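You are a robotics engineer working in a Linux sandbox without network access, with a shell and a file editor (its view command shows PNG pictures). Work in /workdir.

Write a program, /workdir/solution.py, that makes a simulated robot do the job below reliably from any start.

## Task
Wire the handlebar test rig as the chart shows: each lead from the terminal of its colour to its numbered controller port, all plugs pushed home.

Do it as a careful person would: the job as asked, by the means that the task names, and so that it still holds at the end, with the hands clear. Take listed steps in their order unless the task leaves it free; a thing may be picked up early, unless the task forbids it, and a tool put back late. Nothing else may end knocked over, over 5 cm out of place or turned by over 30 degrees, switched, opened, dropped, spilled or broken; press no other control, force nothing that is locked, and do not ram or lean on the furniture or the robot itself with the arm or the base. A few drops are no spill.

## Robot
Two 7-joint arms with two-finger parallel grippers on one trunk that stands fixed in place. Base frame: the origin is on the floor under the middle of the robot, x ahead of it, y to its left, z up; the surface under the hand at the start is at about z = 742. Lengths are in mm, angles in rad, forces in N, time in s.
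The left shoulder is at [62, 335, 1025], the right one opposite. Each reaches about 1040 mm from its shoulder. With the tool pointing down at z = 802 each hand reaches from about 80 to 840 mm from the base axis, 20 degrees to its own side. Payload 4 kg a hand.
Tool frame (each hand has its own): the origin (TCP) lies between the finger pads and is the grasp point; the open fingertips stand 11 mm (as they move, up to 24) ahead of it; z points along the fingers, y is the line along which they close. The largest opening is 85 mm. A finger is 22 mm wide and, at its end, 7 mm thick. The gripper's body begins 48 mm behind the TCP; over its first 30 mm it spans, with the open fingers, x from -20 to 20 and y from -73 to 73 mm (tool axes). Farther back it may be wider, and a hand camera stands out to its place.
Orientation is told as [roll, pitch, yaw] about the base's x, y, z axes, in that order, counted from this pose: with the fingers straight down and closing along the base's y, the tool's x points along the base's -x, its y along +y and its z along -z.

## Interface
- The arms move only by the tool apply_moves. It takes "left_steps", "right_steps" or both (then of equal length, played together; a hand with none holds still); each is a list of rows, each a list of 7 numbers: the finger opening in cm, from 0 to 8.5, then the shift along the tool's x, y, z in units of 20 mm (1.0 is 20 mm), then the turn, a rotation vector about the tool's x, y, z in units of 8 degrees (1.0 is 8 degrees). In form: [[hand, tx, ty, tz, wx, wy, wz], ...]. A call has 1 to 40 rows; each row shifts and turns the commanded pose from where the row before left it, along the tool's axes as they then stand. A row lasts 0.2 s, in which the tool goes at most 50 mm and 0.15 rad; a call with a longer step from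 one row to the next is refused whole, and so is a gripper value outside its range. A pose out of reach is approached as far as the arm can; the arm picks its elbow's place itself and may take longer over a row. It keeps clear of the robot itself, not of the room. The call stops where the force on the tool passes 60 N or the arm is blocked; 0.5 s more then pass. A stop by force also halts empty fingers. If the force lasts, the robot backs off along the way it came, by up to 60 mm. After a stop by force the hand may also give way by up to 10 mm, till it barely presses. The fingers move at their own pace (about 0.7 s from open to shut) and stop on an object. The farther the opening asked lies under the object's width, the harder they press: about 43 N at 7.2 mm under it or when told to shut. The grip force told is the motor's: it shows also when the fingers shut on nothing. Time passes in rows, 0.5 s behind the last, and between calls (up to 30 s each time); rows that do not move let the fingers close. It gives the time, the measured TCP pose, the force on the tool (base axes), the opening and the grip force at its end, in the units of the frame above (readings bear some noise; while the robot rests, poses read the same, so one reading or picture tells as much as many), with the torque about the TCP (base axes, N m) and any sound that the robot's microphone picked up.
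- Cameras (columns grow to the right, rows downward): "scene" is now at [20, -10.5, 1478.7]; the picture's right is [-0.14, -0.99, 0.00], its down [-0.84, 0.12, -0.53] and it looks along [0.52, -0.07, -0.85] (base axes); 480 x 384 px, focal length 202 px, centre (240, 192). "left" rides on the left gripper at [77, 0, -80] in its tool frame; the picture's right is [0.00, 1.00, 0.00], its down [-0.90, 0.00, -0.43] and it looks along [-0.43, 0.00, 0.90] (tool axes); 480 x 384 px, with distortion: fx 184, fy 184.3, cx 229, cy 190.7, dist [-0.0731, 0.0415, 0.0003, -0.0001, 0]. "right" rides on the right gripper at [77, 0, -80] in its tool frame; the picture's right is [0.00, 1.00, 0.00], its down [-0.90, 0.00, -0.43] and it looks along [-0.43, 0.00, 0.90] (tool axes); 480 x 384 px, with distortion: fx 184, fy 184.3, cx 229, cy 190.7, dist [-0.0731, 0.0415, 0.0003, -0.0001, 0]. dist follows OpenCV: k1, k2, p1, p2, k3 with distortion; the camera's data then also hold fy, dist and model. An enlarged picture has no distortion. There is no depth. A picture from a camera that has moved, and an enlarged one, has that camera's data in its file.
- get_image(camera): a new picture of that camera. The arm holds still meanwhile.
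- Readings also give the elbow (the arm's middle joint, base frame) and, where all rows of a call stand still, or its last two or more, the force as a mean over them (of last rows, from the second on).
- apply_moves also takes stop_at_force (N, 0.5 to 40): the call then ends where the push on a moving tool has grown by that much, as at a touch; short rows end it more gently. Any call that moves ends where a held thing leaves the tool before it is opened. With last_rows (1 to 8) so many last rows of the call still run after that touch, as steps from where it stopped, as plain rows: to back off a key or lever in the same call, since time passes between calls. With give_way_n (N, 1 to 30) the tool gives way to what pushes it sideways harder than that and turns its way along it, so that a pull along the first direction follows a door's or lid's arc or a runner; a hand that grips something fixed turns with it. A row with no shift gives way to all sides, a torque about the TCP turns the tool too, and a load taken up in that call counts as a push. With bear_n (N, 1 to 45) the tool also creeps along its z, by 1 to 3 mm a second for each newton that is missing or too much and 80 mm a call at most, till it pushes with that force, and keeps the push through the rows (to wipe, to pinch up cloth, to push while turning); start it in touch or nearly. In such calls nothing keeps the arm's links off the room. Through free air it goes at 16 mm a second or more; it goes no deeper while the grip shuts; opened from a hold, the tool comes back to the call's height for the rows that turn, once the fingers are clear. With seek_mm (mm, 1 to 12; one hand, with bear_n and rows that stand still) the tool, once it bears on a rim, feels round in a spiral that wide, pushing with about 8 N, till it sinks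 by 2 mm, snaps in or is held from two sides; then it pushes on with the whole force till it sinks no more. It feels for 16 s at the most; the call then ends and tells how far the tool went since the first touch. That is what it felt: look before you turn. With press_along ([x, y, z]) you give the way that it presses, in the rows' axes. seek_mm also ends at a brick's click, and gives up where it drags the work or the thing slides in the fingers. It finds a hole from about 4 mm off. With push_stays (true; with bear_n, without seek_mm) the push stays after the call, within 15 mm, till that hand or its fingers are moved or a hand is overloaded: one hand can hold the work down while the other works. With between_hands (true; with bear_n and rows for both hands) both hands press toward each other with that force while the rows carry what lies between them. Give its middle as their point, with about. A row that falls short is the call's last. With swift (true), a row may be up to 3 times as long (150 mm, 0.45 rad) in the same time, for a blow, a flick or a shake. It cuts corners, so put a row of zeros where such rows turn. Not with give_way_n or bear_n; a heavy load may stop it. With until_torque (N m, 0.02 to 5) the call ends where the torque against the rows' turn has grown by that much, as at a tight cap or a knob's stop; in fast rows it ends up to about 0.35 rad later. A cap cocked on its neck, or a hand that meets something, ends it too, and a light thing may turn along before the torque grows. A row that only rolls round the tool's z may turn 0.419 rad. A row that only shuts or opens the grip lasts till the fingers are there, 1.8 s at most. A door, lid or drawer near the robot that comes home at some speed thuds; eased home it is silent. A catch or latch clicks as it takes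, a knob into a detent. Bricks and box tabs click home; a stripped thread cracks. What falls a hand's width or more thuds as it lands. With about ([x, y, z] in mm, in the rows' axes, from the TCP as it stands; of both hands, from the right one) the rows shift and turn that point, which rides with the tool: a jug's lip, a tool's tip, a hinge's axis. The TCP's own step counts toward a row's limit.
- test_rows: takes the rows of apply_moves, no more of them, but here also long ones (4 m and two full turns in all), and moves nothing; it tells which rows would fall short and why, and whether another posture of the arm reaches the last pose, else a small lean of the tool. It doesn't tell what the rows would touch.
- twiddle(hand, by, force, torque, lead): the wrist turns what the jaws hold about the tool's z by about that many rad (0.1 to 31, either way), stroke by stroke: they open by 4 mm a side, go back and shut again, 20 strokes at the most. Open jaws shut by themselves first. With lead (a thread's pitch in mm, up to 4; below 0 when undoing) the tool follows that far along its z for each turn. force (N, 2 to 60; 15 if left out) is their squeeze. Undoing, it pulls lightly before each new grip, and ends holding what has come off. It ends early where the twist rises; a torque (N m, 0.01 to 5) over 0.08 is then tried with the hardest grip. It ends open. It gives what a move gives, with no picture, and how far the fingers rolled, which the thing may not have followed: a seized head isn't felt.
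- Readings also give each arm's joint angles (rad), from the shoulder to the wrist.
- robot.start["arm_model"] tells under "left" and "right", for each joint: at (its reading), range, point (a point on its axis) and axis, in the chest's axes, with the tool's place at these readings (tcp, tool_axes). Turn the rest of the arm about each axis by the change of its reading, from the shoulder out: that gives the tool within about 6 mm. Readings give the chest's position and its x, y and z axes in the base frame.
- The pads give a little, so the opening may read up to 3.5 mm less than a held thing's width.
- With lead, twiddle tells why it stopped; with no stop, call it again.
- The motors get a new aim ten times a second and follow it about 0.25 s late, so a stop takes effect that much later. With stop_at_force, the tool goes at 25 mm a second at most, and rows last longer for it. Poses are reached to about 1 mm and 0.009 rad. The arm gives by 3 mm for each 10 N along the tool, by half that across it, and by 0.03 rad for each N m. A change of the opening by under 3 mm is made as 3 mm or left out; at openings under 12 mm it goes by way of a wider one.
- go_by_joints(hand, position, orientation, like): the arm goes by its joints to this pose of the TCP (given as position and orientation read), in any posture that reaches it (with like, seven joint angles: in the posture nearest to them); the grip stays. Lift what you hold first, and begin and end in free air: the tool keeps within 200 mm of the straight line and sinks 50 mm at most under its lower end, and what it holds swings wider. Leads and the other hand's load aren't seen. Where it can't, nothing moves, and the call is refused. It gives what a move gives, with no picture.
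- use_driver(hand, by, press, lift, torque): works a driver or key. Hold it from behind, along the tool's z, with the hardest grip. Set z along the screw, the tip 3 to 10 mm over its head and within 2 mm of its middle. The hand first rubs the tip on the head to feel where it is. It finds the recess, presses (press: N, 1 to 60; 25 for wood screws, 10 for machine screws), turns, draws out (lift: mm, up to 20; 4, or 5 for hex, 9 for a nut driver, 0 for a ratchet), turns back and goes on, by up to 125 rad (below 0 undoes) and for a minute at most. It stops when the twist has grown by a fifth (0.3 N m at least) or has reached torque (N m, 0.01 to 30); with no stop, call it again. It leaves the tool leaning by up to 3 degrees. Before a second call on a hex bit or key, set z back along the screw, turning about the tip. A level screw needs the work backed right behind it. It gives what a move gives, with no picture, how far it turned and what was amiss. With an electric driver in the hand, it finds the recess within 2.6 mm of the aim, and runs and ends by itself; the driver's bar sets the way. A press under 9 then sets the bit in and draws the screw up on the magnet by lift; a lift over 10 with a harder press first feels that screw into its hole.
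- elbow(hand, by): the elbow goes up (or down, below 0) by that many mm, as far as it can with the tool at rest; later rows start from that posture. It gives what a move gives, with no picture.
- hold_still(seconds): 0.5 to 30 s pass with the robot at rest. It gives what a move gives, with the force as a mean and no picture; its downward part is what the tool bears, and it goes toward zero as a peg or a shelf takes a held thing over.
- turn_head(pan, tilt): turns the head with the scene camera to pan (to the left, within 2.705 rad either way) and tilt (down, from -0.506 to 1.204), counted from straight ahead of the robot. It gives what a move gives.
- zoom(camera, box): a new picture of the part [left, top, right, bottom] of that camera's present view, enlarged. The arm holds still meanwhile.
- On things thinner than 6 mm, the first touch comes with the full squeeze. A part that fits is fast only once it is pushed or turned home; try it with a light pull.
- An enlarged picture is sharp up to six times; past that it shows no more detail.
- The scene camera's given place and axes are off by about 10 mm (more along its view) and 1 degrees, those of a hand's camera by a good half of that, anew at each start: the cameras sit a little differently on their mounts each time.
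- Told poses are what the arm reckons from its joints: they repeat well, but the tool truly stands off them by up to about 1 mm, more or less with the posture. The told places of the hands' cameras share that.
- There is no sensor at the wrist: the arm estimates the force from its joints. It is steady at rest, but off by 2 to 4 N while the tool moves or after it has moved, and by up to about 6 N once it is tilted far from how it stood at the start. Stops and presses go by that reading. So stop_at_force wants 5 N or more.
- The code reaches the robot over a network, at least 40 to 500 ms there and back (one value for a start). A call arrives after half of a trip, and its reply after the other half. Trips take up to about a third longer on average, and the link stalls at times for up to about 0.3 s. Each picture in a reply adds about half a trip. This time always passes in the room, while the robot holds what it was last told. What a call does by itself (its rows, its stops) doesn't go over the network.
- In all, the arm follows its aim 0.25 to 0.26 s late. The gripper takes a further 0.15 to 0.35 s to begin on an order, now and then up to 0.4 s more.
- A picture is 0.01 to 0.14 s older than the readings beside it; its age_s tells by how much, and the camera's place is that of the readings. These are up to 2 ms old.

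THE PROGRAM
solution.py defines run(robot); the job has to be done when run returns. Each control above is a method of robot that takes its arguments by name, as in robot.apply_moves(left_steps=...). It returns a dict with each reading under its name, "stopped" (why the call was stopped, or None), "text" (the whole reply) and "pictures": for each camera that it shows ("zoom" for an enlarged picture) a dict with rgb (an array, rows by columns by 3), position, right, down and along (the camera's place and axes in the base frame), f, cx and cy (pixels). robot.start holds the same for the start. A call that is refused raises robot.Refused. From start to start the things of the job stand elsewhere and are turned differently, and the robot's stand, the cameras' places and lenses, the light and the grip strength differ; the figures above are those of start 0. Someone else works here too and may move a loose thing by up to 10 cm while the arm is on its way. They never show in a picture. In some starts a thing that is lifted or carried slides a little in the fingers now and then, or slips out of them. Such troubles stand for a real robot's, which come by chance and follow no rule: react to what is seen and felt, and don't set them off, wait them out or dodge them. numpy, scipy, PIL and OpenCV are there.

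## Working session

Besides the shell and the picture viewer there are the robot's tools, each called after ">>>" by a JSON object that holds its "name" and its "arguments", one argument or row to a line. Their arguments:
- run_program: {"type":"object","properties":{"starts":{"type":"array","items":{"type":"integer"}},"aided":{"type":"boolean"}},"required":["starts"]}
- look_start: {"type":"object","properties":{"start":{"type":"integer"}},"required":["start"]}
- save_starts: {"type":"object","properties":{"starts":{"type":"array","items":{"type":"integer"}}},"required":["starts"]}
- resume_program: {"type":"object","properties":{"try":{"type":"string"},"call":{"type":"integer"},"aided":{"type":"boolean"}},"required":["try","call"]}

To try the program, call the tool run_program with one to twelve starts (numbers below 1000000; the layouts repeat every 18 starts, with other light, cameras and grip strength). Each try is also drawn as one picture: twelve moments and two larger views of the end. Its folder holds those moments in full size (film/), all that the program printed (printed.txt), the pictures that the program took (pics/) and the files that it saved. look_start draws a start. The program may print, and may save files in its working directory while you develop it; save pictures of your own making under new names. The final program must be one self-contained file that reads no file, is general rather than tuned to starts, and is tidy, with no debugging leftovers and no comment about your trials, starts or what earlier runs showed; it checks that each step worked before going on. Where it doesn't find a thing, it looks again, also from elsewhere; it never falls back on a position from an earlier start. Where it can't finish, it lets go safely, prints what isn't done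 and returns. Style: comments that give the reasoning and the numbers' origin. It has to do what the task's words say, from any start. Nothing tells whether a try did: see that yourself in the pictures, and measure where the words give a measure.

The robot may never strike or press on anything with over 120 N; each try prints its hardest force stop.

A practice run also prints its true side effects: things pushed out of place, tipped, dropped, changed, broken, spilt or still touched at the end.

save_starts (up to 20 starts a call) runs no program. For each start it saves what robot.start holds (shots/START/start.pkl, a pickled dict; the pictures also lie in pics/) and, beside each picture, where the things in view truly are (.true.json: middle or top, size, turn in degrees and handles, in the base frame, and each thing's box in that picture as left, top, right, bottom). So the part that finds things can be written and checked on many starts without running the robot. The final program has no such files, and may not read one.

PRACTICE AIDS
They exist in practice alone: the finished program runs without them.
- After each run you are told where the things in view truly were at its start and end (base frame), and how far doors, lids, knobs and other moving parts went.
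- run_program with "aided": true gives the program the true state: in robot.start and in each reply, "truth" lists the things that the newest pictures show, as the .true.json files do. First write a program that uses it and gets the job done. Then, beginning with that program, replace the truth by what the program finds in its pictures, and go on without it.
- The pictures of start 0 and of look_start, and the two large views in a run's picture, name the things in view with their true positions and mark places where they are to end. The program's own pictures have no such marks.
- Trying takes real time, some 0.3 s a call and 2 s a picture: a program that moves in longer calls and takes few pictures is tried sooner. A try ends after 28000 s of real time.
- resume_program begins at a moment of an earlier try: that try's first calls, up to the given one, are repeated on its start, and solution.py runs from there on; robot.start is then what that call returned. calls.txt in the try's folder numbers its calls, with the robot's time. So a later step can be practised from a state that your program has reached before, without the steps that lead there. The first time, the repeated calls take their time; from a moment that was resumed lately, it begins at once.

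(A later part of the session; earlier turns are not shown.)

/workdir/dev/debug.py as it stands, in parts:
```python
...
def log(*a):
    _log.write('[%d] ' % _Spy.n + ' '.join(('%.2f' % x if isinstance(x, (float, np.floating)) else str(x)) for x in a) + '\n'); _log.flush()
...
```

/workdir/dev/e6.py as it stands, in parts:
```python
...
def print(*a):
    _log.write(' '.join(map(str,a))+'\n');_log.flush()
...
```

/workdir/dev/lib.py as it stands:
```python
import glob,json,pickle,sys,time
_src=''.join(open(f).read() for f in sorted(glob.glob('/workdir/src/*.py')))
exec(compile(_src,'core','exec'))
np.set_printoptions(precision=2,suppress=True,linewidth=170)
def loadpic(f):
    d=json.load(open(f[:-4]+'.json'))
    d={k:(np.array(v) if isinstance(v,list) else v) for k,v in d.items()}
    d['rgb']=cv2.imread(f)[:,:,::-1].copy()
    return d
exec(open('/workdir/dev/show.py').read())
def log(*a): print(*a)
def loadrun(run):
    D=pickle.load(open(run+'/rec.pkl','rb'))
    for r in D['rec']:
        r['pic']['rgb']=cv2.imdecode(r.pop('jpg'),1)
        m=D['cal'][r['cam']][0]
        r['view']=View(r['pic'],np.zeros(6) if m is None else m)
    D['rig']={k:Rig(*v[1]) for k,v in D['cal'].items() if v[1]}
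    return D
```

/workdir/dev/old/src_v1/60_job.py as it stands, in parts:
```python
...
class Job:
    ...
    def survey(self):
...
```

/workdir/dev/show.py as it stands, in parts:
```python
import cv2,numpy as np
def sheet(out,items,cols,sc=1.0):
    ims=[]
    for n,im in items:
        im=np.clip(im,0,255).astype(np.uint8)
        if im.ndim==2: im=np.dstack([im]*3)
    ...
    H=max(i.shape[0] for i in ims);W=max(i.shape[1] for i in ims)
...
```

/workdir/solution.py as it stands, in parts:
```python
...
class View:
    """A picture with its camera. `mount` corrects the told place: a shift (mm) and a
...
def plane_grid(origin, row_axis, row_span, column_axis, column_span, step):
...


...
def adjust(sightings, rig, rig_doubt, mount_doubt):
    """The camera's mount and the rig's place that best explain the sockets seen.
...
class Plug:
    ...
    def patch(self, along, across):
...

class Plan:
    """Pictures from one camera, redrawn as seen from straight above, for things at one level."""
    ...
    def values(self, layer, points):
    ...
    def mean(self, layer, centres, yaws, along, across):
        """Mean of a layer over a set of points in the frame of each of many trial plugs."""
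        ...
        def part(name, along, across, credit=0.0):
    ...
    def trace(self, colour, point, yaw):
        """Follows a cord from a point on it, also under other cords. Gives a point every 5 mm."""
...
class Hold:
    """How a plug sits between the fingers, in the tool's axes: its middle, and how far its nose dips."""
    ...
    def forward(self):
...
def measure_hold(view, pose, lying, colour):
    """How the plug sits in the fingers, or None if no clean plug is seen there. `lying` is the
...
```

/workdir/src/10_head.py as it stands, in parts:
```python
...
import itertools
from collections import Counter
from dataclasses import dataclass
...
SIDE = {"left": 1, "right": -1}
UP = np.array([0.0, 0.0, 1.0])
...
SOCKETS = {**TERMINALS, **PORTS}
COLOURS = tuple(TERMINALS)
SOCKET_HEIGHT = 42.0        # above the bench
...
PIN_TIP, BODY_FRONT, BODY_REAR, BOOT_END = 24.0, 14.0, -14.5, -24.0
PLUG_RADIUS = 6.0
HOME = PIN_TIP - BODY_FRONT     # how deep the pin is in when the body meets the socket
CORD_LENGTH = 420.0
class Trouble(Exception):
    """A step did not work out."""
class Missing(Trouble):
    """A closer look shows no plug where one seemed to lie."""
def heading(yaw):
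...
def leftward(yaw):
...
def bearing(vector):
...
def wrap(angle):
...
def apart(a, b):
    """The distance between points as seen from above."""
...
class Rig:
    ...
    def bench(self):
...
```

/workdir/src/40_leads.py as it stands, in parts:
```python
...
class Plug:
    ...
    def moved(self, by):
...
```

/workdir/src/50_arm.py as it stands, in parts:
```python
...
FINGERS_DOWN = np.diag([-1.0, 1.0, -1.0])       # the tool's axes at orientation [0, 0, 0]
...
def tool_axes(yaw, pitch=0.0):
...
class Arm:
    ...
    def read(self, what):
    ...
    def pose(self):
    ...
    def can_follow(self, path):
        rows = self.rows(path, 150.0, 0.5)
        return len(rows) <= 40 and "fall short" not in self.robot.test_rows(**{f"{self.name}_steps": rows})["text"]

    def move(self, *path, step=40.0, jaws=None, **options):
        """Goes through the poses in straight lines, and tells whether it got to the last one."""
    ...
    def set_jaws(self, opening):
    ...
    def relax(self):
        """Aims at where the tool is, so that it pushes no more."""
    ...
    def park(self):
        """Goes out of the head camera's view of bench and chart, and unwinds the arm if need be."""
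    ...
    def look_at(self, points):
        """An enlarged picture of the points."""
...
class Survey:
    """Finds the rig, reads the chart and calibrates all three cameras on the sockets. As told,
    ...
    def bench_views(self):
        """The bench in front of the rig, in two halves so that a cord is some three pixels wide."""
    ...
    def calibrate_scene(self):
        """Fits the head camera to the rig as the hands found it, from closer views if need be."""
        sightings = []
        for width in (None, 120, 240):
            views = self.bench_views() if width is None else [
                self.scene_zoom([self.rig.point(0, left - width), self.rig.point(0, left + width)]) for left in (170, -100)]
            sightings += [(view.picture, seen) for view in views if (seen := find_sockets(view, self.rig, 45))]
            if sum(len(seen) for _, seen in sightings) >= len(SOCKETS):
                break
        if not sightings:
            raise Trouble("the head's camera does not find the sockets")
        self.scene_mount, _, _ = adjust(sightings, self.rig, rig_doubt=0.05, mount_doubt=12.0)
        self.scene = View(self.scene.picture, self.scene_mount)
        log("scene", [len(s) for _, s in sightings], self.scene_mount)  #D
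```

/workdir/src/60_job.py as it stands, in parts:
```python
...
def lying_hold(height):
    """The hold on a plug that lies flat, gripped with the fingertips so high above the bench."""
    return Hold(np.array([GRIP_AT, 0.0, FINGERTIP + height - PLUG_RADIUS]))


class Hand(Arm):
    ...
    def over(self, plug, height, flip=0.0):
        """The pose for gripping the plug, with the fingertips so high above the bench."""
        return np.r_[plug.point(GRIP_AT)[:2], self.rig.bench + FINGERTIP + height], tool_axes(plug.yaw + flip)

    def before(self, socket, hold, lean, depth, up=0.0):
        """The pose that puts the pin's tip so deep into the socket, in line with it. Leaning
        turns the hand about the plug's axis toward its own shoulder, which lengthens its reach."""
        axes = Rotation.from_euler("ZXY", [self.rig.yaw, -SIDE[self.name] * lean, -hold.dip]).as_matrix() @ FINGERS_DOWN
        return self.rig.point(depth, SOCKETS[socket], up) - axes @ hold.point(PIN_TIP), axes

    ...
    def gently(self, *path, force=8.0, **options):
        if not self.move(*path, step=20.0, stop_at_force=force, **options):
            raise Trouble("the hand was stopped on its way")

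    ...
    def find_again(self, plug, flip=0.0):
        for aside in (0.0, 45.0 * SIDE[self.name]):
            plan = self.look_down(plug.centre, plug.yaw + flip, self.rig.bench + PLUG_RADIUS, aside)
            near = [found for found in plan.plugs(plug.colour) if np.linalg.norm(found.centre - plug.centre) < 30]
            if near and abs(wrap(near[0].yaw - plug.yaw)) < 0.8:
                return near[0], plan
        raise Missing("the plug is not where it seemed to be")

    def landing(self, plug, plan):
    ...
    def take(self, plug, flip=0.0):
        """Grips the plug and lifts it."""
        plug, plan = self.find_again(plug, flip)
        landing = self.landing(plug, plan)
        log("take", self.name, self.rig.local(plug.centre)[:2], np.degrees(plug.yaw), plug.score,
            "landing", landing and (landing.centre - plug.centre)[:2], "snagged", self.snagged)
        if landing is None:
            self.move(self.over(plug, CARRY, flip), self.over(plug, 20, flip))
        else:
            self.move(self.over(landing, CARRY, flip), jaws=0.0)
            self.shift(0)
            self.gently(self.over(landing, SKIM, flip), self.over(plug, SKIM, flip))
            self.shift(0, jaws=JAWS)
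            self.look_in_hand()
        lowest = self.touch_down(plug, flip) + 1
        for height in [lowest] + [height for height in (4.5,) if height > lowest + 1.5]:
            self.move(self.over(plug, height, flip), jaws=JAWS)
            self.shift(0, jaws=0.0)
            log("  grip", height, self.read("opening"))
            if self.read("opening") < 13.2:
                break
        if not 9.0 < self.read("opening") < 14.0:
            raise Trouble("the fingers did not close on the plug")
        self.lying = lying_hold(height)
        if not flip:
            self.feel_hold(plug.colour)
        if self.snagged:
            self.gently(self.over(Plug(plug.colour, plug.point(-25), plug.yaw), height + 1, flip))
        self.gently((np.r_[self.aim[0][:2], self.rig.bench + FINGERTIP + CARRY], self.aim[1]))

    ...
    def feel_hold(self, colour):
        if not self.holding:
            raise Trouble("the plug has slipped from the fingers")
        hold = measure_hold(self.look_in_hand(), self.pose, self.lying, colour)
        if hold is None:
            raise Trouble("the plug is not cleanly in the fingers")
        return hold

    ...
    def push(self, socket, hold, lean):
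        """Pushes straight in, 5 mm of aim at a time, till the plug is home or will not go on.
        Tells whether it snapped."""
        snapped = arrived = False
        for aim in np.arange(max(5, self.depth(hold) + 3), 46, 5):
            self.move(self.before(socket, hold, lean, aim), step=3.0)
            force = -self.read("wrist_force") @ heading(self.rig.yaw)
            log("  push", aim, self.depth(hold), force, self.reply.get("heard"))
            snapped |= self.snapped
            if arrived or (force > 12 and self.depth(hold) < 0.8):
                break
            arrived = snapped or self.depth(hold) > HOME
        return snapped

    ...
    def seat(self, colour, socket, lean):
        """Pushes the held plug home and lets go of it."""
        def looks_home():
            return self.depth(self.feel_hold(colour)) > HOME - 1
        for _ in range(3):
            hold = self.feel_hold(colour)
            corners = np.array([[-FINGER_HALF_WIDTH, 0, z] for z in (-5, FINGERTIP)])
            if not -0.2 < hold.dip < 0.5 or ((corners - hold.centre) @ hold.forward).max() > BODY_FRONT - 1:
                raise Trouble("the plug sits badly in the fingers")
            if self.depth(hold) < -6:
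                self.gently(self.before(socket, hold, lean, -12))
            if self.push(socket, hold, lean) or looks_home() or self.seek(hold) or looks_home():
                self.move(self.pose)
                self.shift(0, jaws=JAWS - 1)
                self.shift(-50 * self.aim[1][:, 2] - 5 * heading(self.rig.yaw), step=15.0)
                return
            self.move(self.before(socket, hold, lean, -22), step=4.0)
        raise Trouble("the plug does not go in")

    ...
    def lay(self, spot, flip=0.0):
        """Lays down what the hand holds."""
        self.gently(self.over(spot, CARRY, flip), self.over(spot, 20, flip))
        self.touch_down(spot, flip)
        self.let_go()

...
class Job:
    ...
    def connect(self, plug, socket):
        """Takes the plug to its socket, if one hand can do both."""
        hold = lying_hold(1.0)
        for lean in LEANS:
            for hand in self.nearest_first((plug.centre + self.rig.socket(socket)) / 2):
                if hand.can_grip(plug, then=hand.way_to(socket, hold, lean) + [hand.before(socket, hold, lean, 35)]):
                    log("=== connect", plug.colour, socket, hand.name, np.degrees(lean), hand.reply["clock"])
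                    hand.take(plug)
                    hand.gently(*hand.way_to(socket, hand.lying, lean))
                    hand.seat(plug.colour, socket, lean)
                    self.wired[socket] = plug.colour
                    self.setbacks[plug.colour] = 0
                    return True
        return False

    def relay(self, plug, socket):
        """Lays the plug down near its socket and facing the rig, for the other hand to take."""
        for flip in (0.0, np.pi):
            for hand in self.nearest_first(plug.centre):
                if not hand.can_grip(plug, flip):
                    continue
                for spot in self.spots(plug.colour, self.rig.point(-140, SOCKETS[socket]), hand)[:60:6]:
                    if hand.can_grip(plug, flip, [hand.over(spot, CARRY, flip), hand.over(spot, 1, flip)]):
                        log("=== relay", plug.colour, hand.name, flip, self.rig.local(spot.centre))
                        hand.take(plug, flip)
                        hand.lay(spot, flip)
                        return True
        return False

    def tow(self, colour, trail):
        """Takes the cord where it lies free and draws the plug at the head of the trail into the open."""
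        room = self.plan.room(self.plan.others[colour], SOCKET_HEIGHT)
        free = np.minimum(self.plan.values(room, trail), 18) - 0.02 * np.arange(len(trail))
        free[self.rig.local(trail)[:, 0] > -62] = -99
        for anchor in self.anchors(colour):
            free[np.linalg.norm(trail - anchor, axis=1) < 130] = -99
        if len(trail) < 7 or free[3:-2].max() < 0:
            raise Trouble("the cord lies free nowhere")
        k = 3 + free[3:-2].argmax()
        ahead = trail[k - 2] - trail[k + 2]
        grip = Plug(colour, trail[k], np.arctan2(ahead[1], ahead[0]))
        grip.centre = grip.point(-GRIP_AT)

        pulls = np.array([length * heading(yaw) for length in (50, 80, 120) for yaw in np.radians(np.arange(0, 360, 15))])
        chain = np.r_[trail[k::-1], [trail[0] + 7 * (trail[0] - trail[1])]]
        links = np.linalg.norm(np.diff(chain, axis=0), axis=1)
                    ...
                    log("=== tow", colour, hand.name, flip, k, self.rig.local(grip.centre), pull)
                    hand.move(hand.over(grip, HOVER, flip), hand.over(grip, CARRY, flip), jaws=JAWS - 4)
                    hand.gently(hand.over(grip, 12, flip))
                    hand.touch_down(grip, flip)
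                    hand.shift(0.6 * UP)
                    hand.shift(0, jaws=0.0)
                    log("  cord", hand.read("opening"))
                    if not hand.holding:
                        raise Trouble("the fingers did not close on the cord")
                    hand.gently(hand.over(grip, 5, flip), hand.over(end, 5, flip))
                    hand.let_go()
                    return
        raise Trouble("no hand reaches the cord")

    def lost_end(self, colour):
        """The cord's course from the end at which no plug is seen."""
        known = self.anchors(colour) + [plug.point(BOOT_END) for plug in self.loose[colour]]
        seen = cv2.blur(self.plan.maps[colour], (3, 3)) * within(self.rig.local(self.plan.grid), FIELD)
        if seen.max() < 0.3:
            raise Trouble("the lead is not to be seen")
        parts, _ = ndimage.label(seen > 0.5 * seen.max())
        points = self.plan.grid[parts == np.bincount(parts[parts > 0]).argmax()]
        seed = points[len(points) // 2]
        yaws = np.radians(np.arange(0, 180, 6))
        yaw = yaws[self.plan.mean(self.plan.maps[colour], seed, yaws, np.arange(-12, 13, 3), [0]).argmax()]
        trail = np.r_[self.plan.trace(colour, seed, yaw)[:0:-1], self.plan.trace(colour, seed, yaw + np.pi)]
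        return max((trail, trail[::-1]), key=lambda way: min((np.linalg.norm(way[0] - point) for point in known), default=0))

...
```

```bash
cd /workdir && python3 - <<'E'
s=open('src/50_arm.py').read()
old=s[s.index("        if not sightings:\n            raise Trouble(\"the head's camera"):]
new='''        if sightings:       # without any, its told place has to do: the hands look again anyway
            self.scene_mount, _, _ = adjust(sightings, self.rig, rig_doubt=0.05, mount_doubt=12.0)
            self.scene = View(self.scene.picture, self.scene_mount)
        log("scene", [len(s) for _, s in sightings], self.scene_mount)  #D
'''
open('src/50_arm.py','w').write(s.replace(old,new))
E
cat > src/60_hand.py <<'E'


# ---------------------------------------------------------------- handling a plug

FINGERTIP = 24.0        # how far the nearly shut fingertips stand ahead of the TCP
FINGER_HALF_WIDTH, FINGER_THICKNESS = 11.0, 7.0
GRIP_AT = -4.0          # along the plug: the fingers then end 7 mm short of the rig when it is home
JAWS = 22.0             # leaves 5 mm on each side of a plug, and still fits between two ports
# Heights of the fingertips above the bench: just over a lying plug; with a held plug well over
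# those that are in; and for looking down, with the hand over the handlebar's height.
SKIM, CARRY, HOVER = 14.0, 70.0, 115.0
LEANS = np.radians([0, 20, 35])


def lying_hold(height, dip=0.0):
    """The hold on a plug that lies flat, gripped with the fingertips so high above the bench."""
    return Hold(np.array([GRIP_AT, 0.0, FINGERTIP + height - PLUG_RADIUS]), dip)


class Hand(Arm):
    """An arm that takes, carries, plugs in and lays down. It grips from above, with its camera
    over the cord. With flip = pi it grips the other way round, which only serves for laying down."""

    def __init__(self, robot, name):
        super().__init__(robot, name)
        self.floor = 0.5            # where the fingertips last met the bare bench, against where it is seen
        self.lying = lying_hold(1.0)

    @property
    def height(self):
        return self.pose[0][2] - FINGERTIP - self.rig.bench

    @property
    def holding(self):
        return self.jaws == 0 and self.read("opening") > 2.0        # even a cord reads nearly 3

    @property
    def snapped(self):
        return "snap" in str(self.reply.get("heard"))

    def over(self, plug, height, flip=0.0):
        """The pose for gripping the plug, with the fingertips so high above the bench."""
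        return np.r_[plug.point(GRIP_AT)[:2], self.rig.bench + FINGERTIP + height], tool_axes(plug.yaw + flip)

    def raised(self, height):
        """The present pose, but with the fingertips so high above the bench."""
        return np.r_[self.aim[0][:2], self.rig.bench + FINGERTIP + height], self.aim[1]

    def before(self, socket, hold, lean, depth, up=0.0):
        """The pose that puts the pin's tip so deep into the socket, in line with it. Leaning
        turns the hand about the plug's axis toward its own shoulder, which lengthens its reach."""
        axes = Rotation.from_euler("ZXY", [self.rig.yaw, -SIDE[self.name] * lean, -hold.dip]).as_matrix() @ FINGERS_DOWN
        return self.rig.point(depth, SOCKETS[socket], up) - axes @ hold.point(PIN_TIP), axes

    def way_to(self, socket, hold, lean):
        """Over the cords of the plugs that are in, then down with the pin 22 mm short of the
        socket: room for a plug that has slid forward in the fingers."""
        return [self.before(socket, hold, lean, depth, up) for depth, up in ((-65, 34), (-22, 34), (-22, 0))]

    def reach_for(self, socket, lean):
        """The poses that plugging in may call for. A plug that sits nose up takes the wrist
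        farther out, and the arm has to aim well past home to push."""
        hold = lying_hold(1.0, dip=-0.1)
        return self.way_to(socket, hold, lean) + [self.before(socket, hold, lean, 35), self.before(socket, hold, lean, HOME, 30)]

    def can_grip(self, plug, flip=0.0, then=()):
        """Whether the fingers clear the rig's base board (it juts out 15 mm), the camera clears
        the handlebar (45 mm in), and the arm reaches the plug and the poses that are to follow."""
        position, axes = self.over(plug, 1, flip)
        tips = position + np.array([[x, y, 0] for x in (-FINGER_HALF_WIDTH, FINGER_HALF_WIDTH)
                                    for y in (-JAWS / 2 - FINGER_THICKNESS, JAWS / 2 + FINGER_THICKNESS)]) @ axes.T
        if self.rig.local(tips)[:, 0].max() > -18 or self.rig.local(position + 105 * axes[:, 0])[0] > 25:
            return False
        return self.can_follow([self.over(plug, height, flip) for height in (HOVER, 1, CARRY)] + list(then))

    def gently(self, *path):
        """Moves with a stop at 8 N: twice the force reading's error, and no harm to a caught cord."""
        if not self.move(*path, step=20.0, stop_at_force=8.0):
            log("  stopped", self.reply["stopped"], self.rig.local(self.pose[0]), self.read("wrist_force"))  #D
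            raise Trouble("the hand was stopped on its way")

    def touch_down(self):
        """Lowers the fingers from close above till they touch, and tells at what height that is."""
        self.move(self.raised(-4), step=4.0, stop_at_force=5.0)
        if abs(self.height) < 2.0 and not self.holding:     # a cord under them would make it 4
            self.floor = self.height
        return self.height

    def look_down(self, point, yaw, level, aside=0.0):
        """A close plan of the surroundings of a point. With the hand 50 mm beyond it, the camera
        is nearly straight above it; but the fingers don't go over the rig."""
        lookout = np.r_[point[:2], self.rig.bench + FINGERTIP + HOVER] + 50 * heading(yaw) + aside * leftward(yaw)
        lookout -= max(0.0, self.rig.local(lookout)[0] + 10) * heading(self.rig.yaw)
        self.move((lookout, tool_axes(yaw)), jaws=JAWS, step=48.0)
        middle = np.r_[point[:2], level]
        view = self.look_at(plane_grid(middle, heading(yaw), (-55, 55), leftward(yaw), (-55, 55), 110))
        return Plan([view], middle, yaw, (-110, 90), (-100, 100), 0.5)

    def looks_down(self, point, yaw, level):
        """Plans from above and, if asked for, from aside: a cord in the air then hides another part."""
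        return (self.look_down(point, yaw, level, aside * SIDE[self.name]) for aside in (0.0, 45.0))

    def find_again(self, plug, flip):
        for plan in self.looks_down(plug.centre, plug.yaw + flip, self.rig.bench + PLUG_RADIUS):
            for found in plan.plugs(plug.colour):
                # A lead's two plugs may lie side by side, so one that fits closely goes first.
                if apart(found.centre, plug.centre) < 11 and abs(wrap(found.yaw - plug.yaw)) < 0.8:
                    return found, plan
            for found in plan.plugs(plug.colour):
                if apart(found.centre, plug.centre) < 30 and abs(wrap(found.yaw - plug.yaw)) < 0.8:
                    return found, plan
        raise Missing("the plug is not where it seemed to be")

    def come_down(self, plug, flip, plan, room):
        """Brings the open fingers over the plug. Where a cord is in their way, they come down
        shut at the nearest free place, slide over the plug and open there: that brushes it aside."""
        length = (GRIP_AT - FINGER_HALF_WIDTH, GRIP_AT + FINGER_HALF_WIDTH)
        skim = self.floor + SKIM
        if plan.values(room, plug.patch(length, JAWS / 2 + FINGER_THICKNESS)).min() > 2:
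            self.move(self.over(plug, CARRY, flip))
            self.gently(self.over(plug, skim + 4, flip))
            return
        shifts = plane_grid(np.zeros(3), heading(plug.yaw), (-45, 45), leftward(plug.yaw), (-45, 45), 3.0)
        for shift in sorted(shifts.reshape(-1, 3), key=np.linalg.norm):
            tips = plug.moved(shift).patch(length, FINGER_THICKNESS)
            if plan.values(room, tips).min() > 3.5 and self.rig.local(tips)[..., 0].max() < -25:
                log("  brush", shift[:2], self.floor)  #D
                self.move(self.over(plug.moved(shift), CARRY, flip), jaws=0.0)
                self.set_jaws(0.0)
                self.gently(self.over(plug.moved(shift), skim, flip), self.over(plug, skim, flip))
                self.set_jaws(JAWS)
                self.look_in_hand()  #D
                return
        raise Trouble("there is no room for the fingers")

    def grip(self, height):
        self.move(self.raised(height), jaws=JAWS)
        self.set_jaws(0.0)
        self.lying = lying_hold(height)
        log("  grip", height, self.read("opening"))  #D

    def take(self, plug, flip=0.0):
        """Grips the plug and lifts it."""
        plug, plan = self.find_again(plug, flip)
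        log("take", self.name, self.rig.local(plug.centre)[:2], np.degrees(plug.yaw), plug.score)  #D
        along, across = ((plan.grid - plug.centre) @ axis for axis in (heading(plug.yaw), leftward(plug.yaw)))
        itself = (np.abs(across) < 10) & (along > -45) & (along < PIN_TIP + 4)
        room = plan.room(np.maximum(plan.others[plug.colour], plan.maps[plug.colour] * ~itself), SOCKET_HEIGHT)
        self.come_down(plug, flip, plan, room)

        # The pads have to reach down to the plug's widest part. Standing on one cord, they still do.
        lowest = self.touch_down() + 1
        if lowest > PLUG_RADIUS + 1.5:
            log("  high", lowest)  #D
            raise Trouble("the fingers came down on something")
        self.move(self.over(plug, lowest, flip))
        self.grip(lowest)
        if self.read("opening") > 13.2 and lowest < 3:
            # The body is 12 to 13 mm wide, so a cord is caught beside it; from 4.5 mm up the pads miss that.
            self.grip(4.5)
        if not 9.0 < self.read("opening") < 14.0:
            raise Trouble("the fingers did not close on the plug")
        if not flip:
            self.see_hold(plug.colour)
        if plan.values(room, plug.patch((0, PIN_TIP), PLUG_RADIUS)).min() < 4:
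            # A cord lies across its nose and would ride up on it, so the plug backs out first.
            log("  back out")  #D
            self.gently((self.aim[0] - 25 * heading(plug.yaw) + UP, self.aim[1]))
        self.gently(self.raised(CARRY))

    def look_in_hand(self):
        position, axes = self.pose
        return self.look_at(position + np.array([[x, y, 19.0] for x in (-55, 32) for y in (-20, 20)]) @ axes.T)

    def see_hold(self, colour):
        if not self.holding:
            raise Trouble("the plug has slipped from the fingers")
        hold = measure_hold(self.look_in_hand(), self.pose, self.lying, colour)
        if hold is None:
            raise Trouble("the plug is not cleanly in the fingers")
        return hold

    def depth(self, hold):
        """How far the pin's tip is past the rig's front."""
        position, axes = self.pose
        return self.rig.local(position + axes @ hold.point(PIN_TIP))[0]

    def push(self, socket, hold, lean):
        """Pushes straight in till the plug is home or will not go on, and tells whether it snapped.
        The arm gives like a spring, so each 5 mm of aim adds some 7 N. The snap comes up to
        2 mm before home, which is why one more step follows it."""
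        snapped = arrived = False
        for aim in np.arange(max(5, self.depth(hold) + 3), 46, 5):
            self.move(self.before(socket, hold, lean, aim), step=3.0)
            force = -self.read("wrist_force") @ heading(self.rig.yaw)
            log("  push", aim, self.depth(hold), force, self.reply.get("heard"))  #D
            snapped |= self.snapped
            on_the_rim = force > 12 and self.depth(hold) < 0.8
            if arrived or on_the_rim or not self.holding:
                break
            arrived = snapped or self.depth(hold) > HOME
        return snapped

    def seek(self, hold):
        """Feels round for the hole, then pushes with the 45 N that a plug takes at the most."""
        self.relax()
        self.reply = self.robot.apply_moves(**{f"{self.name}_steps": [[0.0] * 7] * 2},
                                            bear_n=45, seek_mm=6, press_along=hold.forward.tolist())
        self.aim = self.pose
        log("  seek", self.depth(hold), self.reply.get("heard"), self.reply["stopped"])  #D
        return self.snapped

    def seat(self, colour, socket, lean):
        """Pushes the held plug home and lets go of it."""
        def looks_home():       # measured anew, since it may have slid in the fingers
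            return self.depth(self.see_hold(colour)) > HOME - 1
        for _ in range(3):
            hold = self.see_hold(colour)
            # Lining up a badly tilted plug would bring the hand to the bench or the handlebar,
            # and fingers that stand out past the body would meet the rig before it is home.
            corners = np.array([[-FINGER_HALF_WIDTH, 0, z] for z in (-5, FINGERTIP)])
            if not -0.2 < hold.dip < 0.5 or ((corners - hold.centre) @ hold.forward).max() > BODY_FRONT - 1:
                raise Trouble("the plug sits badly in the fingers")
            if self.depth(hold) < -6:
                self.gently(self.before(socket, hold, lean, -12))
            if self.push(socket, hold, lean) or looks_home() or self.seek(hold) or looks_home():
                self.relax()
                self.set_jaws(JAWS - 1)
                self.shift(-50 * self.aim[1][:, 2] - 5 * heading(self.rig.yaw), step=15.0)
                return
            self.move(self.before(socket, hold, lean, -22), step=4.0)
        raise Trouble("the plug does not go in")

    def reseat(self, colour, socket, gap):
        """Grips a plug that stands out of its socket, where it is, and pushes it home."""
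        lean = next((lean for lean in LEANS if self.can_follow(self.reach_for(socket, lean))), LEANS[-1])
        self.lying = lying_hold(1.0)
        position, axes = self.before(socket, self.lying, lean, HOME - gap)
        self.move((position - 45 * axes[:, 2], axes), jaws=JAWS - 2)
        self.gently((position, axes))
        self.set_jaws(0.0)
        self.seat(colour, socket, lean)

    def drag(self, cord, pull, flip):
        """Pinches a cord on the bench, draws it along low down, and lets go."""
        self.move(self.over(cord, HOVER, flip), self.over(cord, CARRY, flip), jaws=JAWS - 4)
        self.gently(self.over(cord, 12, flip))
        self.move(self.raised(self.touch_down() + 0.6))
        self.set_jaws(0.0)
        log("  cord", self.height, self.read("opening"))  #D
        if not self.holding:
            raise Trouble("the fingers did not close on the cord")
        self.gently(self.over(cord, 5, flip), self.over(cord.moved(pull), 5, flip))
        self.let_go()

    def lay(self, spot, flip=0.0):
        """Lays down what the hand holds."""
        self.gently(self.raised(CARRY), self.over(spot, CARRY, flip), self.over(spot, 20, flip))
        self.touch_down()
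        self.let_go()

    def let_go(self):
        """Opens, wide enough for a plug that swings round to come free, and goes up."""
        self.shift(UP)
        self.set_jaws(36.0 if self.holding else JAWS)
        self.move(self.raised(max(self.height, CARRY)), step=12.0)
E
rm src/60_job.py; cat > src/70_job.py <<'E'


# ---------------------------------------------------------------- the job

SHOULDERS = {name: np.array([62.0, side * 335.0]) for name, side in SIDE.items()}
ARM_REACH = 715.0       # from the shoulder, seen from above, with the fingers pointing down
FIELD = ((-290.0, -70.0), (-320.0, 385.0))      # the clear part of the bench, in the rig's coordinates
MAX_GAP = 2.0           # a plug that is home is seen within this of its socket
MAX_STEPS = 60          # ten would do; the rest is for setbacks


class Job:
    def __init__(self, robot):
        self.robot = robot
        self.hands = [Hand(robot, name) for name in SIDE]
        self.survey = self.rig = self.plan = None
        self.wired = {}             # socket: how far its plug stands short of home
        self.loose = {}             # colour of an unfinished lead: its plugs on the bench, from right to left
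        self.colour = None          # the lead in work
        self.setbacks = Counter()   # by colour, since its last success
        self.reseats = Counter()    # by socket
        self.phantoms = []          # places where a seeming plug proved to be none

    def sockets(self, colour):
        """The two sockets of a lead, from right to left."""
        return sorted((colour, self.survey.chart[colour]), key=SOCKETS.get)

    def vacant(self, colour):
        return [socket for socket in self.sockets(colour) if socket not in self.wired]

    def anchors(self, colour):
        """Where the cord leaves plugs that are already in."""
        return [self.rig.point(BOOT_END - BODY_FRONT, SOCKETS[socket]) for socket in self.sockets(colour)
                if socket in self.wired]

    def left_of(self, plug):
        return self.rig.local(plug.centre)[1]

    def in_field(self, points):
        local = self.rig.local(points)
        return np.all([(local[..., k] >= low) & (local[..., k] <= high) for k, (low, high) in enumerate(FIELD)], axis=0)

    def nearest_first(self, point):
        return sorted(self.hands, key=lambda hand: apart(point, SHOULDERS[hand.name]))

    # ------------------------------------------------------------ looking

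    def overview(self):
        """Looks at the bench with the hands out of the way. Gives the (colour, socket) that don't
        look as they should: a cord may have pulled a plug out, or one may have slipped half in."""
        for hand in self.hands:
            hand.park()
        views = self.survey.bench_views()
        lying = self.rig.point(0, 0, PLUG_RADIUS - SOCKET_HEIGHT)
        self.plan = Plan(views, lying, self.rig.yaw, (-400, 0), (-480, 500), 1.0)
        fronts = Plan(views, self.rig.origin, self.rig.yaw, (-90, 10), (-300, 390), 1.0)
        doubtful = []
        for colour in COLOURS:
            for socket in self.sockets(colour):
                gap = fronts.gap(colour, self.rig, socket)
                if socket in self.wired and gap is not None and gap <= MAX_GAP:
                    self.wired[socket] = gap
                elif socket in self.wired or gap is not None:
                    doubtful.append((colour, socket))
        return doubtful

    def inspect(self, colour, socket):
        """Looks at a socket from close above, and pushes its plug home unless that is known and
        seen to be so. Tells whether anything was touched."""
        self.colour = colour
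        point = self.rig.point(-20, SOCKETS[socket])
        hand = self.nearest_first(point)[0]
        gaps = (plan.gap(colour, hand.rig, socket) for plan in hand.looks_down(point, self.rig.yaw, hand.rig.origin[2]))
        gap = next((gap for gap in gaps if gap is not None), None)
        log("INSPECT", socket, gap)  #D
        known = self.wired.pop(socket, None) is not None
        if gap is not None:
            self.wired[socket] = gap
            if (gap > MAX_GAP or not known) and self.reseats[socket] < 3:
                self.reseats[socket] += 1
                hand.reseat(colour, socket, gap)
                return True
        hand.park()
        return False

    def loose_plugs(self, colour):
        """The likeliest plugs on the bench, as many as the lead still has to have there."""
        found = []
        for plug in self.plan.plugs(colour):
            if len(self.plan.trace(colour, plug.point(BOOT_END), plug.yaw + np.pi)) < 12:
                plug.score *= 0.6       # no 60 mm of cord behind it: more likely some other thing
            disproved = any(apart(plug.centre, point) < 15 for point in self.phantoms)
            if self.rig.local(plug.centre)[0] < -15 and plug.score > (0.7 if disproved else 0.3):
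                found.append(plug)
        return sorted(sorted(found, key=lambda plug: -plug.score)[:len(self.vacant(colour))], key=self.left_of)

    def lost_end(self, colour):
        """The cord's course, from the end at which no plug is seen. It is traced both ways from
        the longest piece that shows."""
        seen = cv2.blur(self.plan.maps[colour], (3, 3)) * self.in_field(self.plan.grid)
        if seen.max() < 0.3:
            raise Trouble("the lead is not to be seen")
        parts, _ = ndimage.label(seen > 0.5 * seen.max())
        points = self.plan.grid[parts == np.bincount(parts[parts > 0]).argmax()]
        seed = points[len(points) // 2]
        yaws = np.radians(np.arange(0, 180, 6))
        yaw = yaws[self.plan.mean(self.plan.maps[colour], seed, yaws, np.arange(-12, 13, 3), [0]).argmax()]
        trail = np.r_[self.plan.trace(colour, seed, yaw)[:0:-1], self.plan.trace(colour, seed, yaw + np.pi)]
        known = self.anchors(colour) + [plug.point(BOOT_END) for plug in self.loose[colour]]
        return max((trail, trail[::-1]), key=lambda way: min((apart(way[0], point) for point in known), default=0))

    def search(self, colour, point):
        """Looks from close above round a point; gives a further loose plug of the lead, or none."""
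        hand = self.nearest_first(point)[0]
        plan = hand.look_down(point, self.rig.yaw, self.rig.bench + PLUG_RADIUS)
        hand.park()
        # A plug that is in shows within 45 mm of its anchor, being higher than the plan's level.
        return [plug for plug in plan.plugs(colour)
                if all(apart(plug.centre, other.centre) > 11 for other in self.loose[colour])
                and all(apart(plug.centre, anchor) > 45 for anchor in self.anchors(colour))][:1]

    # ------------------------------------------------------------ choosing

    def next_colour(self):
        """A lead that is begun is finished, unless it has had four setbacks. Else: a wired cord
        comes to lie over the loose leads between its sockets, and those must then be drawn from
        under it. That matters the more, the farther such a lead has to go and the less slack it
        will have. So the order is taken in which it matters least."""
        fewest = min(self.setbacks[colour] // 4 for colour in self.loose)
        colours = [colour for colour in self.loose if self.setbacks[colour] // 4 == fewest]
        for colour in colours:
            if len(self.vacant(colour)) == 1:
                return colour
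        spans = {colour: np.array([SOCKETS[socket] for socket in self.sockets(colour)]) for colour in colours}
        lefts = {colour: np.array([self.left_of(plug) for plug in self.loose[colour]]) for colour in colours}

        def burden(over, under):
            covered = np.sum((lefts[under] > spans[over][0] - 25) & (lefts[under] < spans[over][1] + 25))
            if not covered:
                return 0.0
            travel = abs(spans[under].mean() - lefts[under].mean())
            return covered * (0.1 + (travel / (CORD_LENGTH - np.ptp(spans[under]))) ** 2)
        return min(itertools.permutations(colours),
                   key=lambda order: sum(burden(*pair) for pair in itertools.combinations(order, 2)))[0]

    def spots(self, colour, near, hand):
        """Places to lay a plug, facing the rig, within the reach of the hand and of the cord.
        Room for the fingers (up to 26 mm all round) counts ten times as much as nearness."""
        room = self.plan.room(self.plan.others[colour], 18)
        centres = self.plan.grid[::10, ::10].reshape(-1, 3)
        good = self.in_field(centres) & (apart(centres, SHOULDERS[hand.name]) < ARM_REACH)
        for anchor in self.anchors(colour):
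            good &= apart(centres, anchor) < CORD_LENGTH - 70
        centres = centres[good]
        free = np.min([self.plan.values(room, centres + along * heading(self.rig.yaw)) for along in (-20, 0, 20)], axis=0)
        cost = apart(centres, near) - 10 * np.minimum(free, 26)
        return [Plug(colour, centre, self.rig.yaw) for centre in centres[np.argsort(cost)]]

    def under_wiring(self, plug):
        """Whether a plug that is in (it stands out 38 mm) is over the place where the fingers would go."""
        inward, left, _ = self.rig.local(plug.point(GRIP_AT))
        return inward > -58 and any(abs(left - SOCKETS[socket]) < 36 for socket in self.wired)

    def pulls(self, colour, trail, k, room):
        """Ways to pull the cord at its k-th point, the best first. The plug is taken to follow
        like the end of a chain. It should end up free and facing the rig, and the fingers should
        cross no other cord, leave the field or draw their own cord taut."""
        pulls = np.array([length * heading(yaw) for length in (50, 80, 120) for yaw in np.radians(np.arange(0, 360, 15))])
        chain = np.r_[trail[k::-1], [trail[0] + 7 * (trail[0] - trail[1])]]     # the last link is the plug
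        links = apart(chain[1:], chain[:-1])
        chain = np.repeat(chain[:, None], len(pulls), axis=1)
        crossed = np.zeros(len(pulls))
        for _ in range(24):
            chain[0] += pulls / 24
            crossed = np.maximum(crossed, 16 - self.plan.values(room, chain[0]))
            for j, link in enumerate(links):
                toward = chain[j + 1] - chain[j]
                chain[j + 1] = chain[j] + link * toward / (np.linalg.norm(toward, axis=1, keepdims=True) + 1e-9)
        nose = (chain[-1] - chain[-2]) / links[-1]
        body = chain[-2] + 20 * nose
        cost = 0.5 * crossed + 0.03 * np.linalg.norm(pulls, axis=1) - 6 * nose @ heading(self.rig.yaw)
        cost -= np.minimum(self.plan.values(room, body), 28)
        cost += 15 * (pulls @ (trail[k - 2] - trail[k + 2]) > 0)        # pushed, a cord buckles
        cost += 100 * ~self.in_field(chain[0]) + 50 * ~self.in_field(body)
        for anchor in self.anchors(colour):
            cost += 100 * (apart(chain[0], anchor) > CORD_LENGTH - 5 * k - 30)
        return pulls[np.argsort(cost)]

    # ------------------------------------------------------------ acting

    def connect(self, plug, socket):
        """Takes the plug to its socket, if one hand can do both; as upright as may be."""
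        for lean in LEANS:
            for hand in self.nearest_first((plug.centre + self.rig.socket(socket)) / 2):
                if hand.can_grip(plug, then=hand.reach_for(socket, lean)):
                    log("=== connect", plug.colour, socket, hand.name, np.degrees(lean))  #D
                    hand.take(plug)
                    hand.gently(*hand.way_to(socket, hand.lying, lean))
                    hand.seat(plug.colour, socket, lean)
                    self.wired[socket] = 0.0
                    self.setbacks[plug.colour] = 0
                    return True
        return False

    def relay(self, plug, socket):
        """Lays the plug down nearer to its socket and facing the rig, if a hand can."""
        for flip in (0.0, np.pi):
            for hand in self.nearest_first(plug.centre):
                if not hand.can_grip(plug, flip):
                    continue
                for spot in self.spots(plug.colour, self.rig.point(-140, SOCKETS[socket]), hand)[:60:6]:
                    if hand.can_grip(plug, flip, [hand.over(spot, CARRY, flip), hand.over(spot, 1, flip)]):
                        log("=== relay", plug.colour, hand.name, flip, self.rig.local(spot.centre))  #D
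                        hand.take(plug, flip)
                        hand.lay(spot, flip)
                        return True
        return False

    def tow(self, colour, trail):
        """Draws the plug at the head of the trail into the open by its cord. That is pinched where
        it lies free, as near the plug as may be: clear of the plugs that are in, and not within
        130 mm of its own other end, where it still hangs in the air."""
        room = self.plan.room(self.plan.others[colour], SOCKET_HEIGHT)
        free = np.minimum(self.plan.values(room, trail), 18) - 0.02 * np.arange(len(trail))
        free[self.rig.local(trail)[:, 0] > -62] = -np.inf
        for anchor in self.anchors(colour):
            free[apart(trail, anchor) < 130] = -np.inf
        if len(trail) < 7 or free[3:-2].max() < 0:
            raise Trouble("the cord lies free nowhere")
        k = 3 + free[3:-2].argmax()
        yaw = bearing(trail[k - 2] - trail[k + 2])
        cord = Plug(colour, trail[k] - GRIP_AT * heading(yaw), yaw)
        for pull in self.pulls(colour, trail, k, room)[:6]:
            for hand, flip in itertools.product(self.nearest_first(cord.centre), (0.0, np.pi)):
                if hand.can_grip(cord, flip, [hand.over(cord.moved(pull), 1, flip)]):
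                    log("=== tow", colour, hand.name, flip, k, self.rig.local(cord.centre), pull)  #D
                    hand.drag(cord, pull, flip)
                    return
        raise Trouble("no hand reaches the cord")

    def advance(self, colour):
        """One step toward wiring this lead. Setbacks change the means: where a plug stays lost
        the other one goes first, and every third attempt draws the plug elsewhere."""
        self.colour = colour
        plugs, sockets = self.loose[colour], self.vacant(colour)
        if len(plugs) < len(sockets) and not (plugs and self.setbacks[colour] % 2):
            trail = self.lost_end(colour)
            plugs = sorted(plugs + self.search(colour, trail[0]), key=self.left_of)
            log("=== search", colour, self.rig.local(trail[0]), len(trail), len(plugs))  #D
            if len(plugs) < len(sockets):
                self.tow(colour, trail)
                return

        # The left plug is for the left socket, so that the cord doesn't cross itself; and the
        # one that leads the way goes first, so that it isn't dragged over the other.
        leftwards = np.mean([SOCKETS[socket] for socket in sockets]) > np.mean([self.left_of(plug) for plug in plugs])
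        plug, socket = (plugs[-1], sockets[-1]) if leftwards else (plugs[0], sockets[0])
        if self.setbacks[colour] % 3 == 2:
            self.setbacks[colour] += 1
        elif not self.under_wiring(plug):
            try:
                if self.connect(plug, socket) or self.relay(plug, socket):
                    return
            except Missing:
                self.phantoms.append(plug.centre)
                raise
        self.tow(colour, self.plan.trace(colour, plug.point(BOOT_END), plug.yaw + np.pi))

    def put_down(self, hand):
        """Lays down what the hand holds: at a free place, or where it is if the cord won't follow."""
        hand.relax()
        inward = hand.rig.local(hand.pose[0])[0]
        hand.shift(min(0.0, -70 - inward) * heading(hand.rig.yaw), step=4.0)    # out from between the sockets
        here = Plug(self.colour, hand.aim[0], bearing(-hand.aim[1][:, 0]))
        spots = self.spots(self.colour, here.centre - 50 * heading(hand.rig.yaw), hand)
        try:
            hand.lay(Plug(self.colour, (spots + [here])[0].centre, here.yaw))
        except Trouble:
            hand.touch_down()
            hand.let_go()

    def free_hands(self):
        for hand in self.hands:
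            if hand.parked or self.plan is None:
                continue
            if hand.holding and hand.height > 10:
                self.put_down(hand)
            else:
                hand.let_go()

    def step(self):
        """One look and one deed. Tells whether there was anything left to do."""
        for colour, socket in self.overview():
            if self.inspect(colour, socket):
                return True
        self.loose = {colour: self.loose_plugs(colour) for colour in COLOURS if self.vacant(colour)}
        log("loose", {c: [(*np.round(self.rig.local(p.centre)[:2]).astype(int).tolist(), int(np.degrees(p.yaw)), round(p.score, 2)) for p in ps] for c, ps in self.loose.items()})  #D
        if self.loose:
            self.advance(self.next_colour())
        return bool(self.loose)

    def work(self):
        self.survey = Survey(self.robot, self.hands)
        self.rig = self.survey.rig
        for _ in range(MAX_STEPS):
            try:
                if not self.step():
                    return
            except (Trouble, self.robot.Refused) as trouble:
                print(f"Setback with the {self.colour} lead: {trouble}.")
                log("TROUBLE", self.colour, trouble)  #D
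                self.setbacks[self.colour] += 1
                self.free_hands()
        raise Trouble("too many setbacks")

    def report(self):
        if self.survey is None:
            print("Not done: no lead is wired.")
            return
        for colour in COLOURS:
            port = self.survey.chart[colour]
            undone = [name for socket, name in ((colour, "its terminal"), (port, f"port {port}"))
                      if self.wired.get(socket, np.inf) > MAX_GAP]
            if undone:
                print(f"Not done: the {colour} lead is not home in {' and '.join(undone)}.")
            else:
                print(f"The {colour} lead runs from its terminal to port {port}; both plugs are home.")


def run(robot):
    job = Job(robot)
    try:
        job.work()
    except (Trouble, robot.Refused) as trouble:
        print(f"Giving up: {trouble}.")
        with suppress(robot.Refused):
            job.free_hands()
            for hand in job.hands:
                hand.park()
    job.report()
E
sed -i 's/^from collections import Counter$/from collections import Counter\nfrom contextlib import suppress/' src/10_head.py
cat > mk.sh <<'E'
#!/bin/bash
# mk.sh        : debug build;  mk.sh final : the program alone;  mk.sh FILE : debug build plus FILE
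cd /workdir
if [ "$1" = final ]; then cat src/*.py | grep -v '#D$' > solution.py
else cat src/*.py dev/debug.py $1 > solution.py; fi
python3 -m py_compile solution.py; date
E
./mk.sh; python3 -m pyflakes solution.py 2>&1 | head
```

```text
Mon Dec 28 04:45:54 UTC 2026
python3.13: No module named pyflakes
```

```bash
cd /workdir && python3 - <<'E'
s=open('src/60_hand.py').read()
a=s.index("            for found in plan.plugs(plug.colour):\n                # A lead's")
b=s.index("        raise Missing(")
s=s[:a]+'''            near = [found for found in plan.plugs(plug.colour)
                    if apart(found.centre, plug.centre) < 30 and abs(wrap(found.yaw - plug.yaw)) < 0.8]
            if near:        # a lead's two plugs may lie side by side, so nearness counts as well
                return max(near, key=lambda found: found.score - apart(found.centre, plug.centre) / 50), plan
'''+s[b:]
s=s.replace('''    def grip(self, height):
        self.move(self.raised(height), jaws=JAWS)
''','''    def grip(self, plug, height, flip):
        self.move(self.over(plug, height, flip), jaws=JAWS)
''').replace('''        self.move(self.over(plug, lowest, flip))
        self.grip(lowest)
''','''        self.grip(plug, lowest, flip)
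''').replace("self.grip(4.5)","self.grip(plug, 4.5, flip)")
open('src/60_hand.py','w').write(s)
E
cat > dev/t8.py <<'E'
# detector against truth: prints only the bad cases and a summary
exec(open('dev/lib.py').read())
def log(*a): pass
for run in sys.argv[1:]:
  D=loadrun(run); rig=D['rig']['scene']; R=D['rec']
  ov=[r for r in R if 'overview' in r['who'] and 'bench_views' in r['who']]
  sc={c:[] for c in COLOURS}; bad=[]
  for a,b in list(zip(ov[::2],ov[1::2]))[::2]:
    plan=Plan([a['view'],b['view']],rig.point(0,0,-36),rig.yaw,(-400,0),(-480,500),1.0)
    T={tuple(t['centre']):t for t in a['truth']+b['truth'] if 'plug' in t['name']}
    for c in COLOURS:
        ps=[p for p in plan.plugs(c) if rig.local(p.centre)[0]<-15]
        ts=[np.array(k) for k,t in T.items() if t['name'].startswith(c) and k[2]<770]
        for t in ts:
            m=[p for p in ps if apart(p.centre,t)<10]
            if m: sc[c].append(m[0].score)
            else: bad.append(f"miss {a['n']} {c}")
        for p in ps:
            if all(apart(p.centre,t)>=10 for t in ts): bad.append(f"false {a['n']} {c} {rig.local(p.centre)[:2].astype(int)} {p.score:.2f}")
  print(run,{c:(round(min(v),2),round(np.median(v),2)) for c,v in sc.items()},bad)
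E
python3 dev/t8.py runs/012_start* runs/011_start2; ./mk.sh
```

```text
runs/012_start1 {'white': (1.0, np.float64(1.0)), 'red': (0.9, np.float64(0.94)), 'green': (0.82, np.float64(0.92)), 'blue': (0.95, np.float64(0.97)), 'yellow': (0.8, np.float64(0.94))} ['false 34 white [-356  416] 0.41', 'false 34 white [-383  221] 0.38', 'false 34 yellow [-121 -368] 0.36', 'false 88 white [-384  221] 0.42', 'false 121 yellow [-121 -368] 0.35', 'false 176 white [-383  221] 0.38', 'false 176 yellow [-122 -368] 0.38', 'false 219 white [-383  221] 0.39', 'false 219 yellow [-121 -368] 0.35', 'false 272 white [-384  221] 0.42', 'false 272 yellow [-121 -368] 0.36', 'false 326 white [-384  221] 0.42']
runs/012_start14 {'white': (1.0, np.float64(1.0)), 'red': (0.89, np.float64(0.91)), 'green': (0.76, np.float64(0.93)), 'blue': (0.53, np.float64(0.82)), 'yellow': (0.93, np.float64(0.96))} ['false 35 white [-338 -143] 0.40', 'false 35 white [-393  361] 0.35', 'false 35 red [-338 -134] 0.38', 'false 78 white [-142  125] 0.46', 'false 78 white [-338 -143] 0.40', 'false 78 white [-378  251] 0.36', 'false 78 red [-338 -136] 0.40', 'miss 133 blue', 'false 176 white [-392  360] 0.35', 'miss 176 blue', 'false 218 white [-142  126] 0.46', 'false 261 white [-392  361] 0.36', 'false 261 white [-377  250] 0.35', 'false 313 white [-392  361] 0.37']
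runs/012_start17 {'white': (0.51, np.float64(1.0)), 'red': (0.84, np.float64(0.88)), 'green': (0.84, np.float64(0.88)), 'blue': (0.91, np.float64(0.93)), 'yellow': (0.75, np.float64(0.9))} ['false 34 white [-383  416] 0.36', 'false 88 white [-370  213] 0.41', 'false 136 white [-370  212] 0.38', 'false 168 white [-370  213] 0.42', 'false 168 white [-383  416] 0.36', 'false 207 white [-370  212] 0.44', 'false 262 white [-370  212] 0.40', 'miss 262 yellow', 'false 262 yellow [-177  -87] 0.44', 'false 310 white [-370  212] 0.42', 'false 310 white [-385  416] 0.36']
runs/012_start8 {'white': (1.0, np.float64(1.0)), 'red': (0.94, np.float64(0.96)), 'green': (0.91, np.float64(0.95)), 'blue': (0.91, np.float64(0.92)), 'yellow': (0.87, np.float64(0.89))} ['false 34 white [-385  416] 0.37', 'false 79 white [-383  415] 0.36', 'false 127 white [-384  416] 0.37', 'false 181 white [-384  416] 0.37', 'false 232 white [-385  416] 0.37', 'false 278 white [-384  416] 0.37']
runs/011_start2 {'white': (1.0, np.float64(1.0)), 'red': (0.84, np.float64(0.85)), 'green': (0.74, np.float64(0.85)), 'blue': (0.86, np.float64(0.88)), 'yellow': (0.75, np.float64(0.9))} ['false 36 white [-384  414] 0.39', 'false 78 white [-385  414] 0.39', 'false 124 white [-385  414] 0.39', 'false 171 white [-385  414] 0.40', 'false 212 white [-385  414] 0.39', 'false 212 red [-187   79] 0.43', 'false 212 red [-203  102] 0.40', 'false 212 green [-76  35] 0.36', 'false 212 yellow [-162   68] 0.40', 'false 265 white [-385  414] 0.40']
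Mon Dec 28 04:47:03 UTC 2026
```

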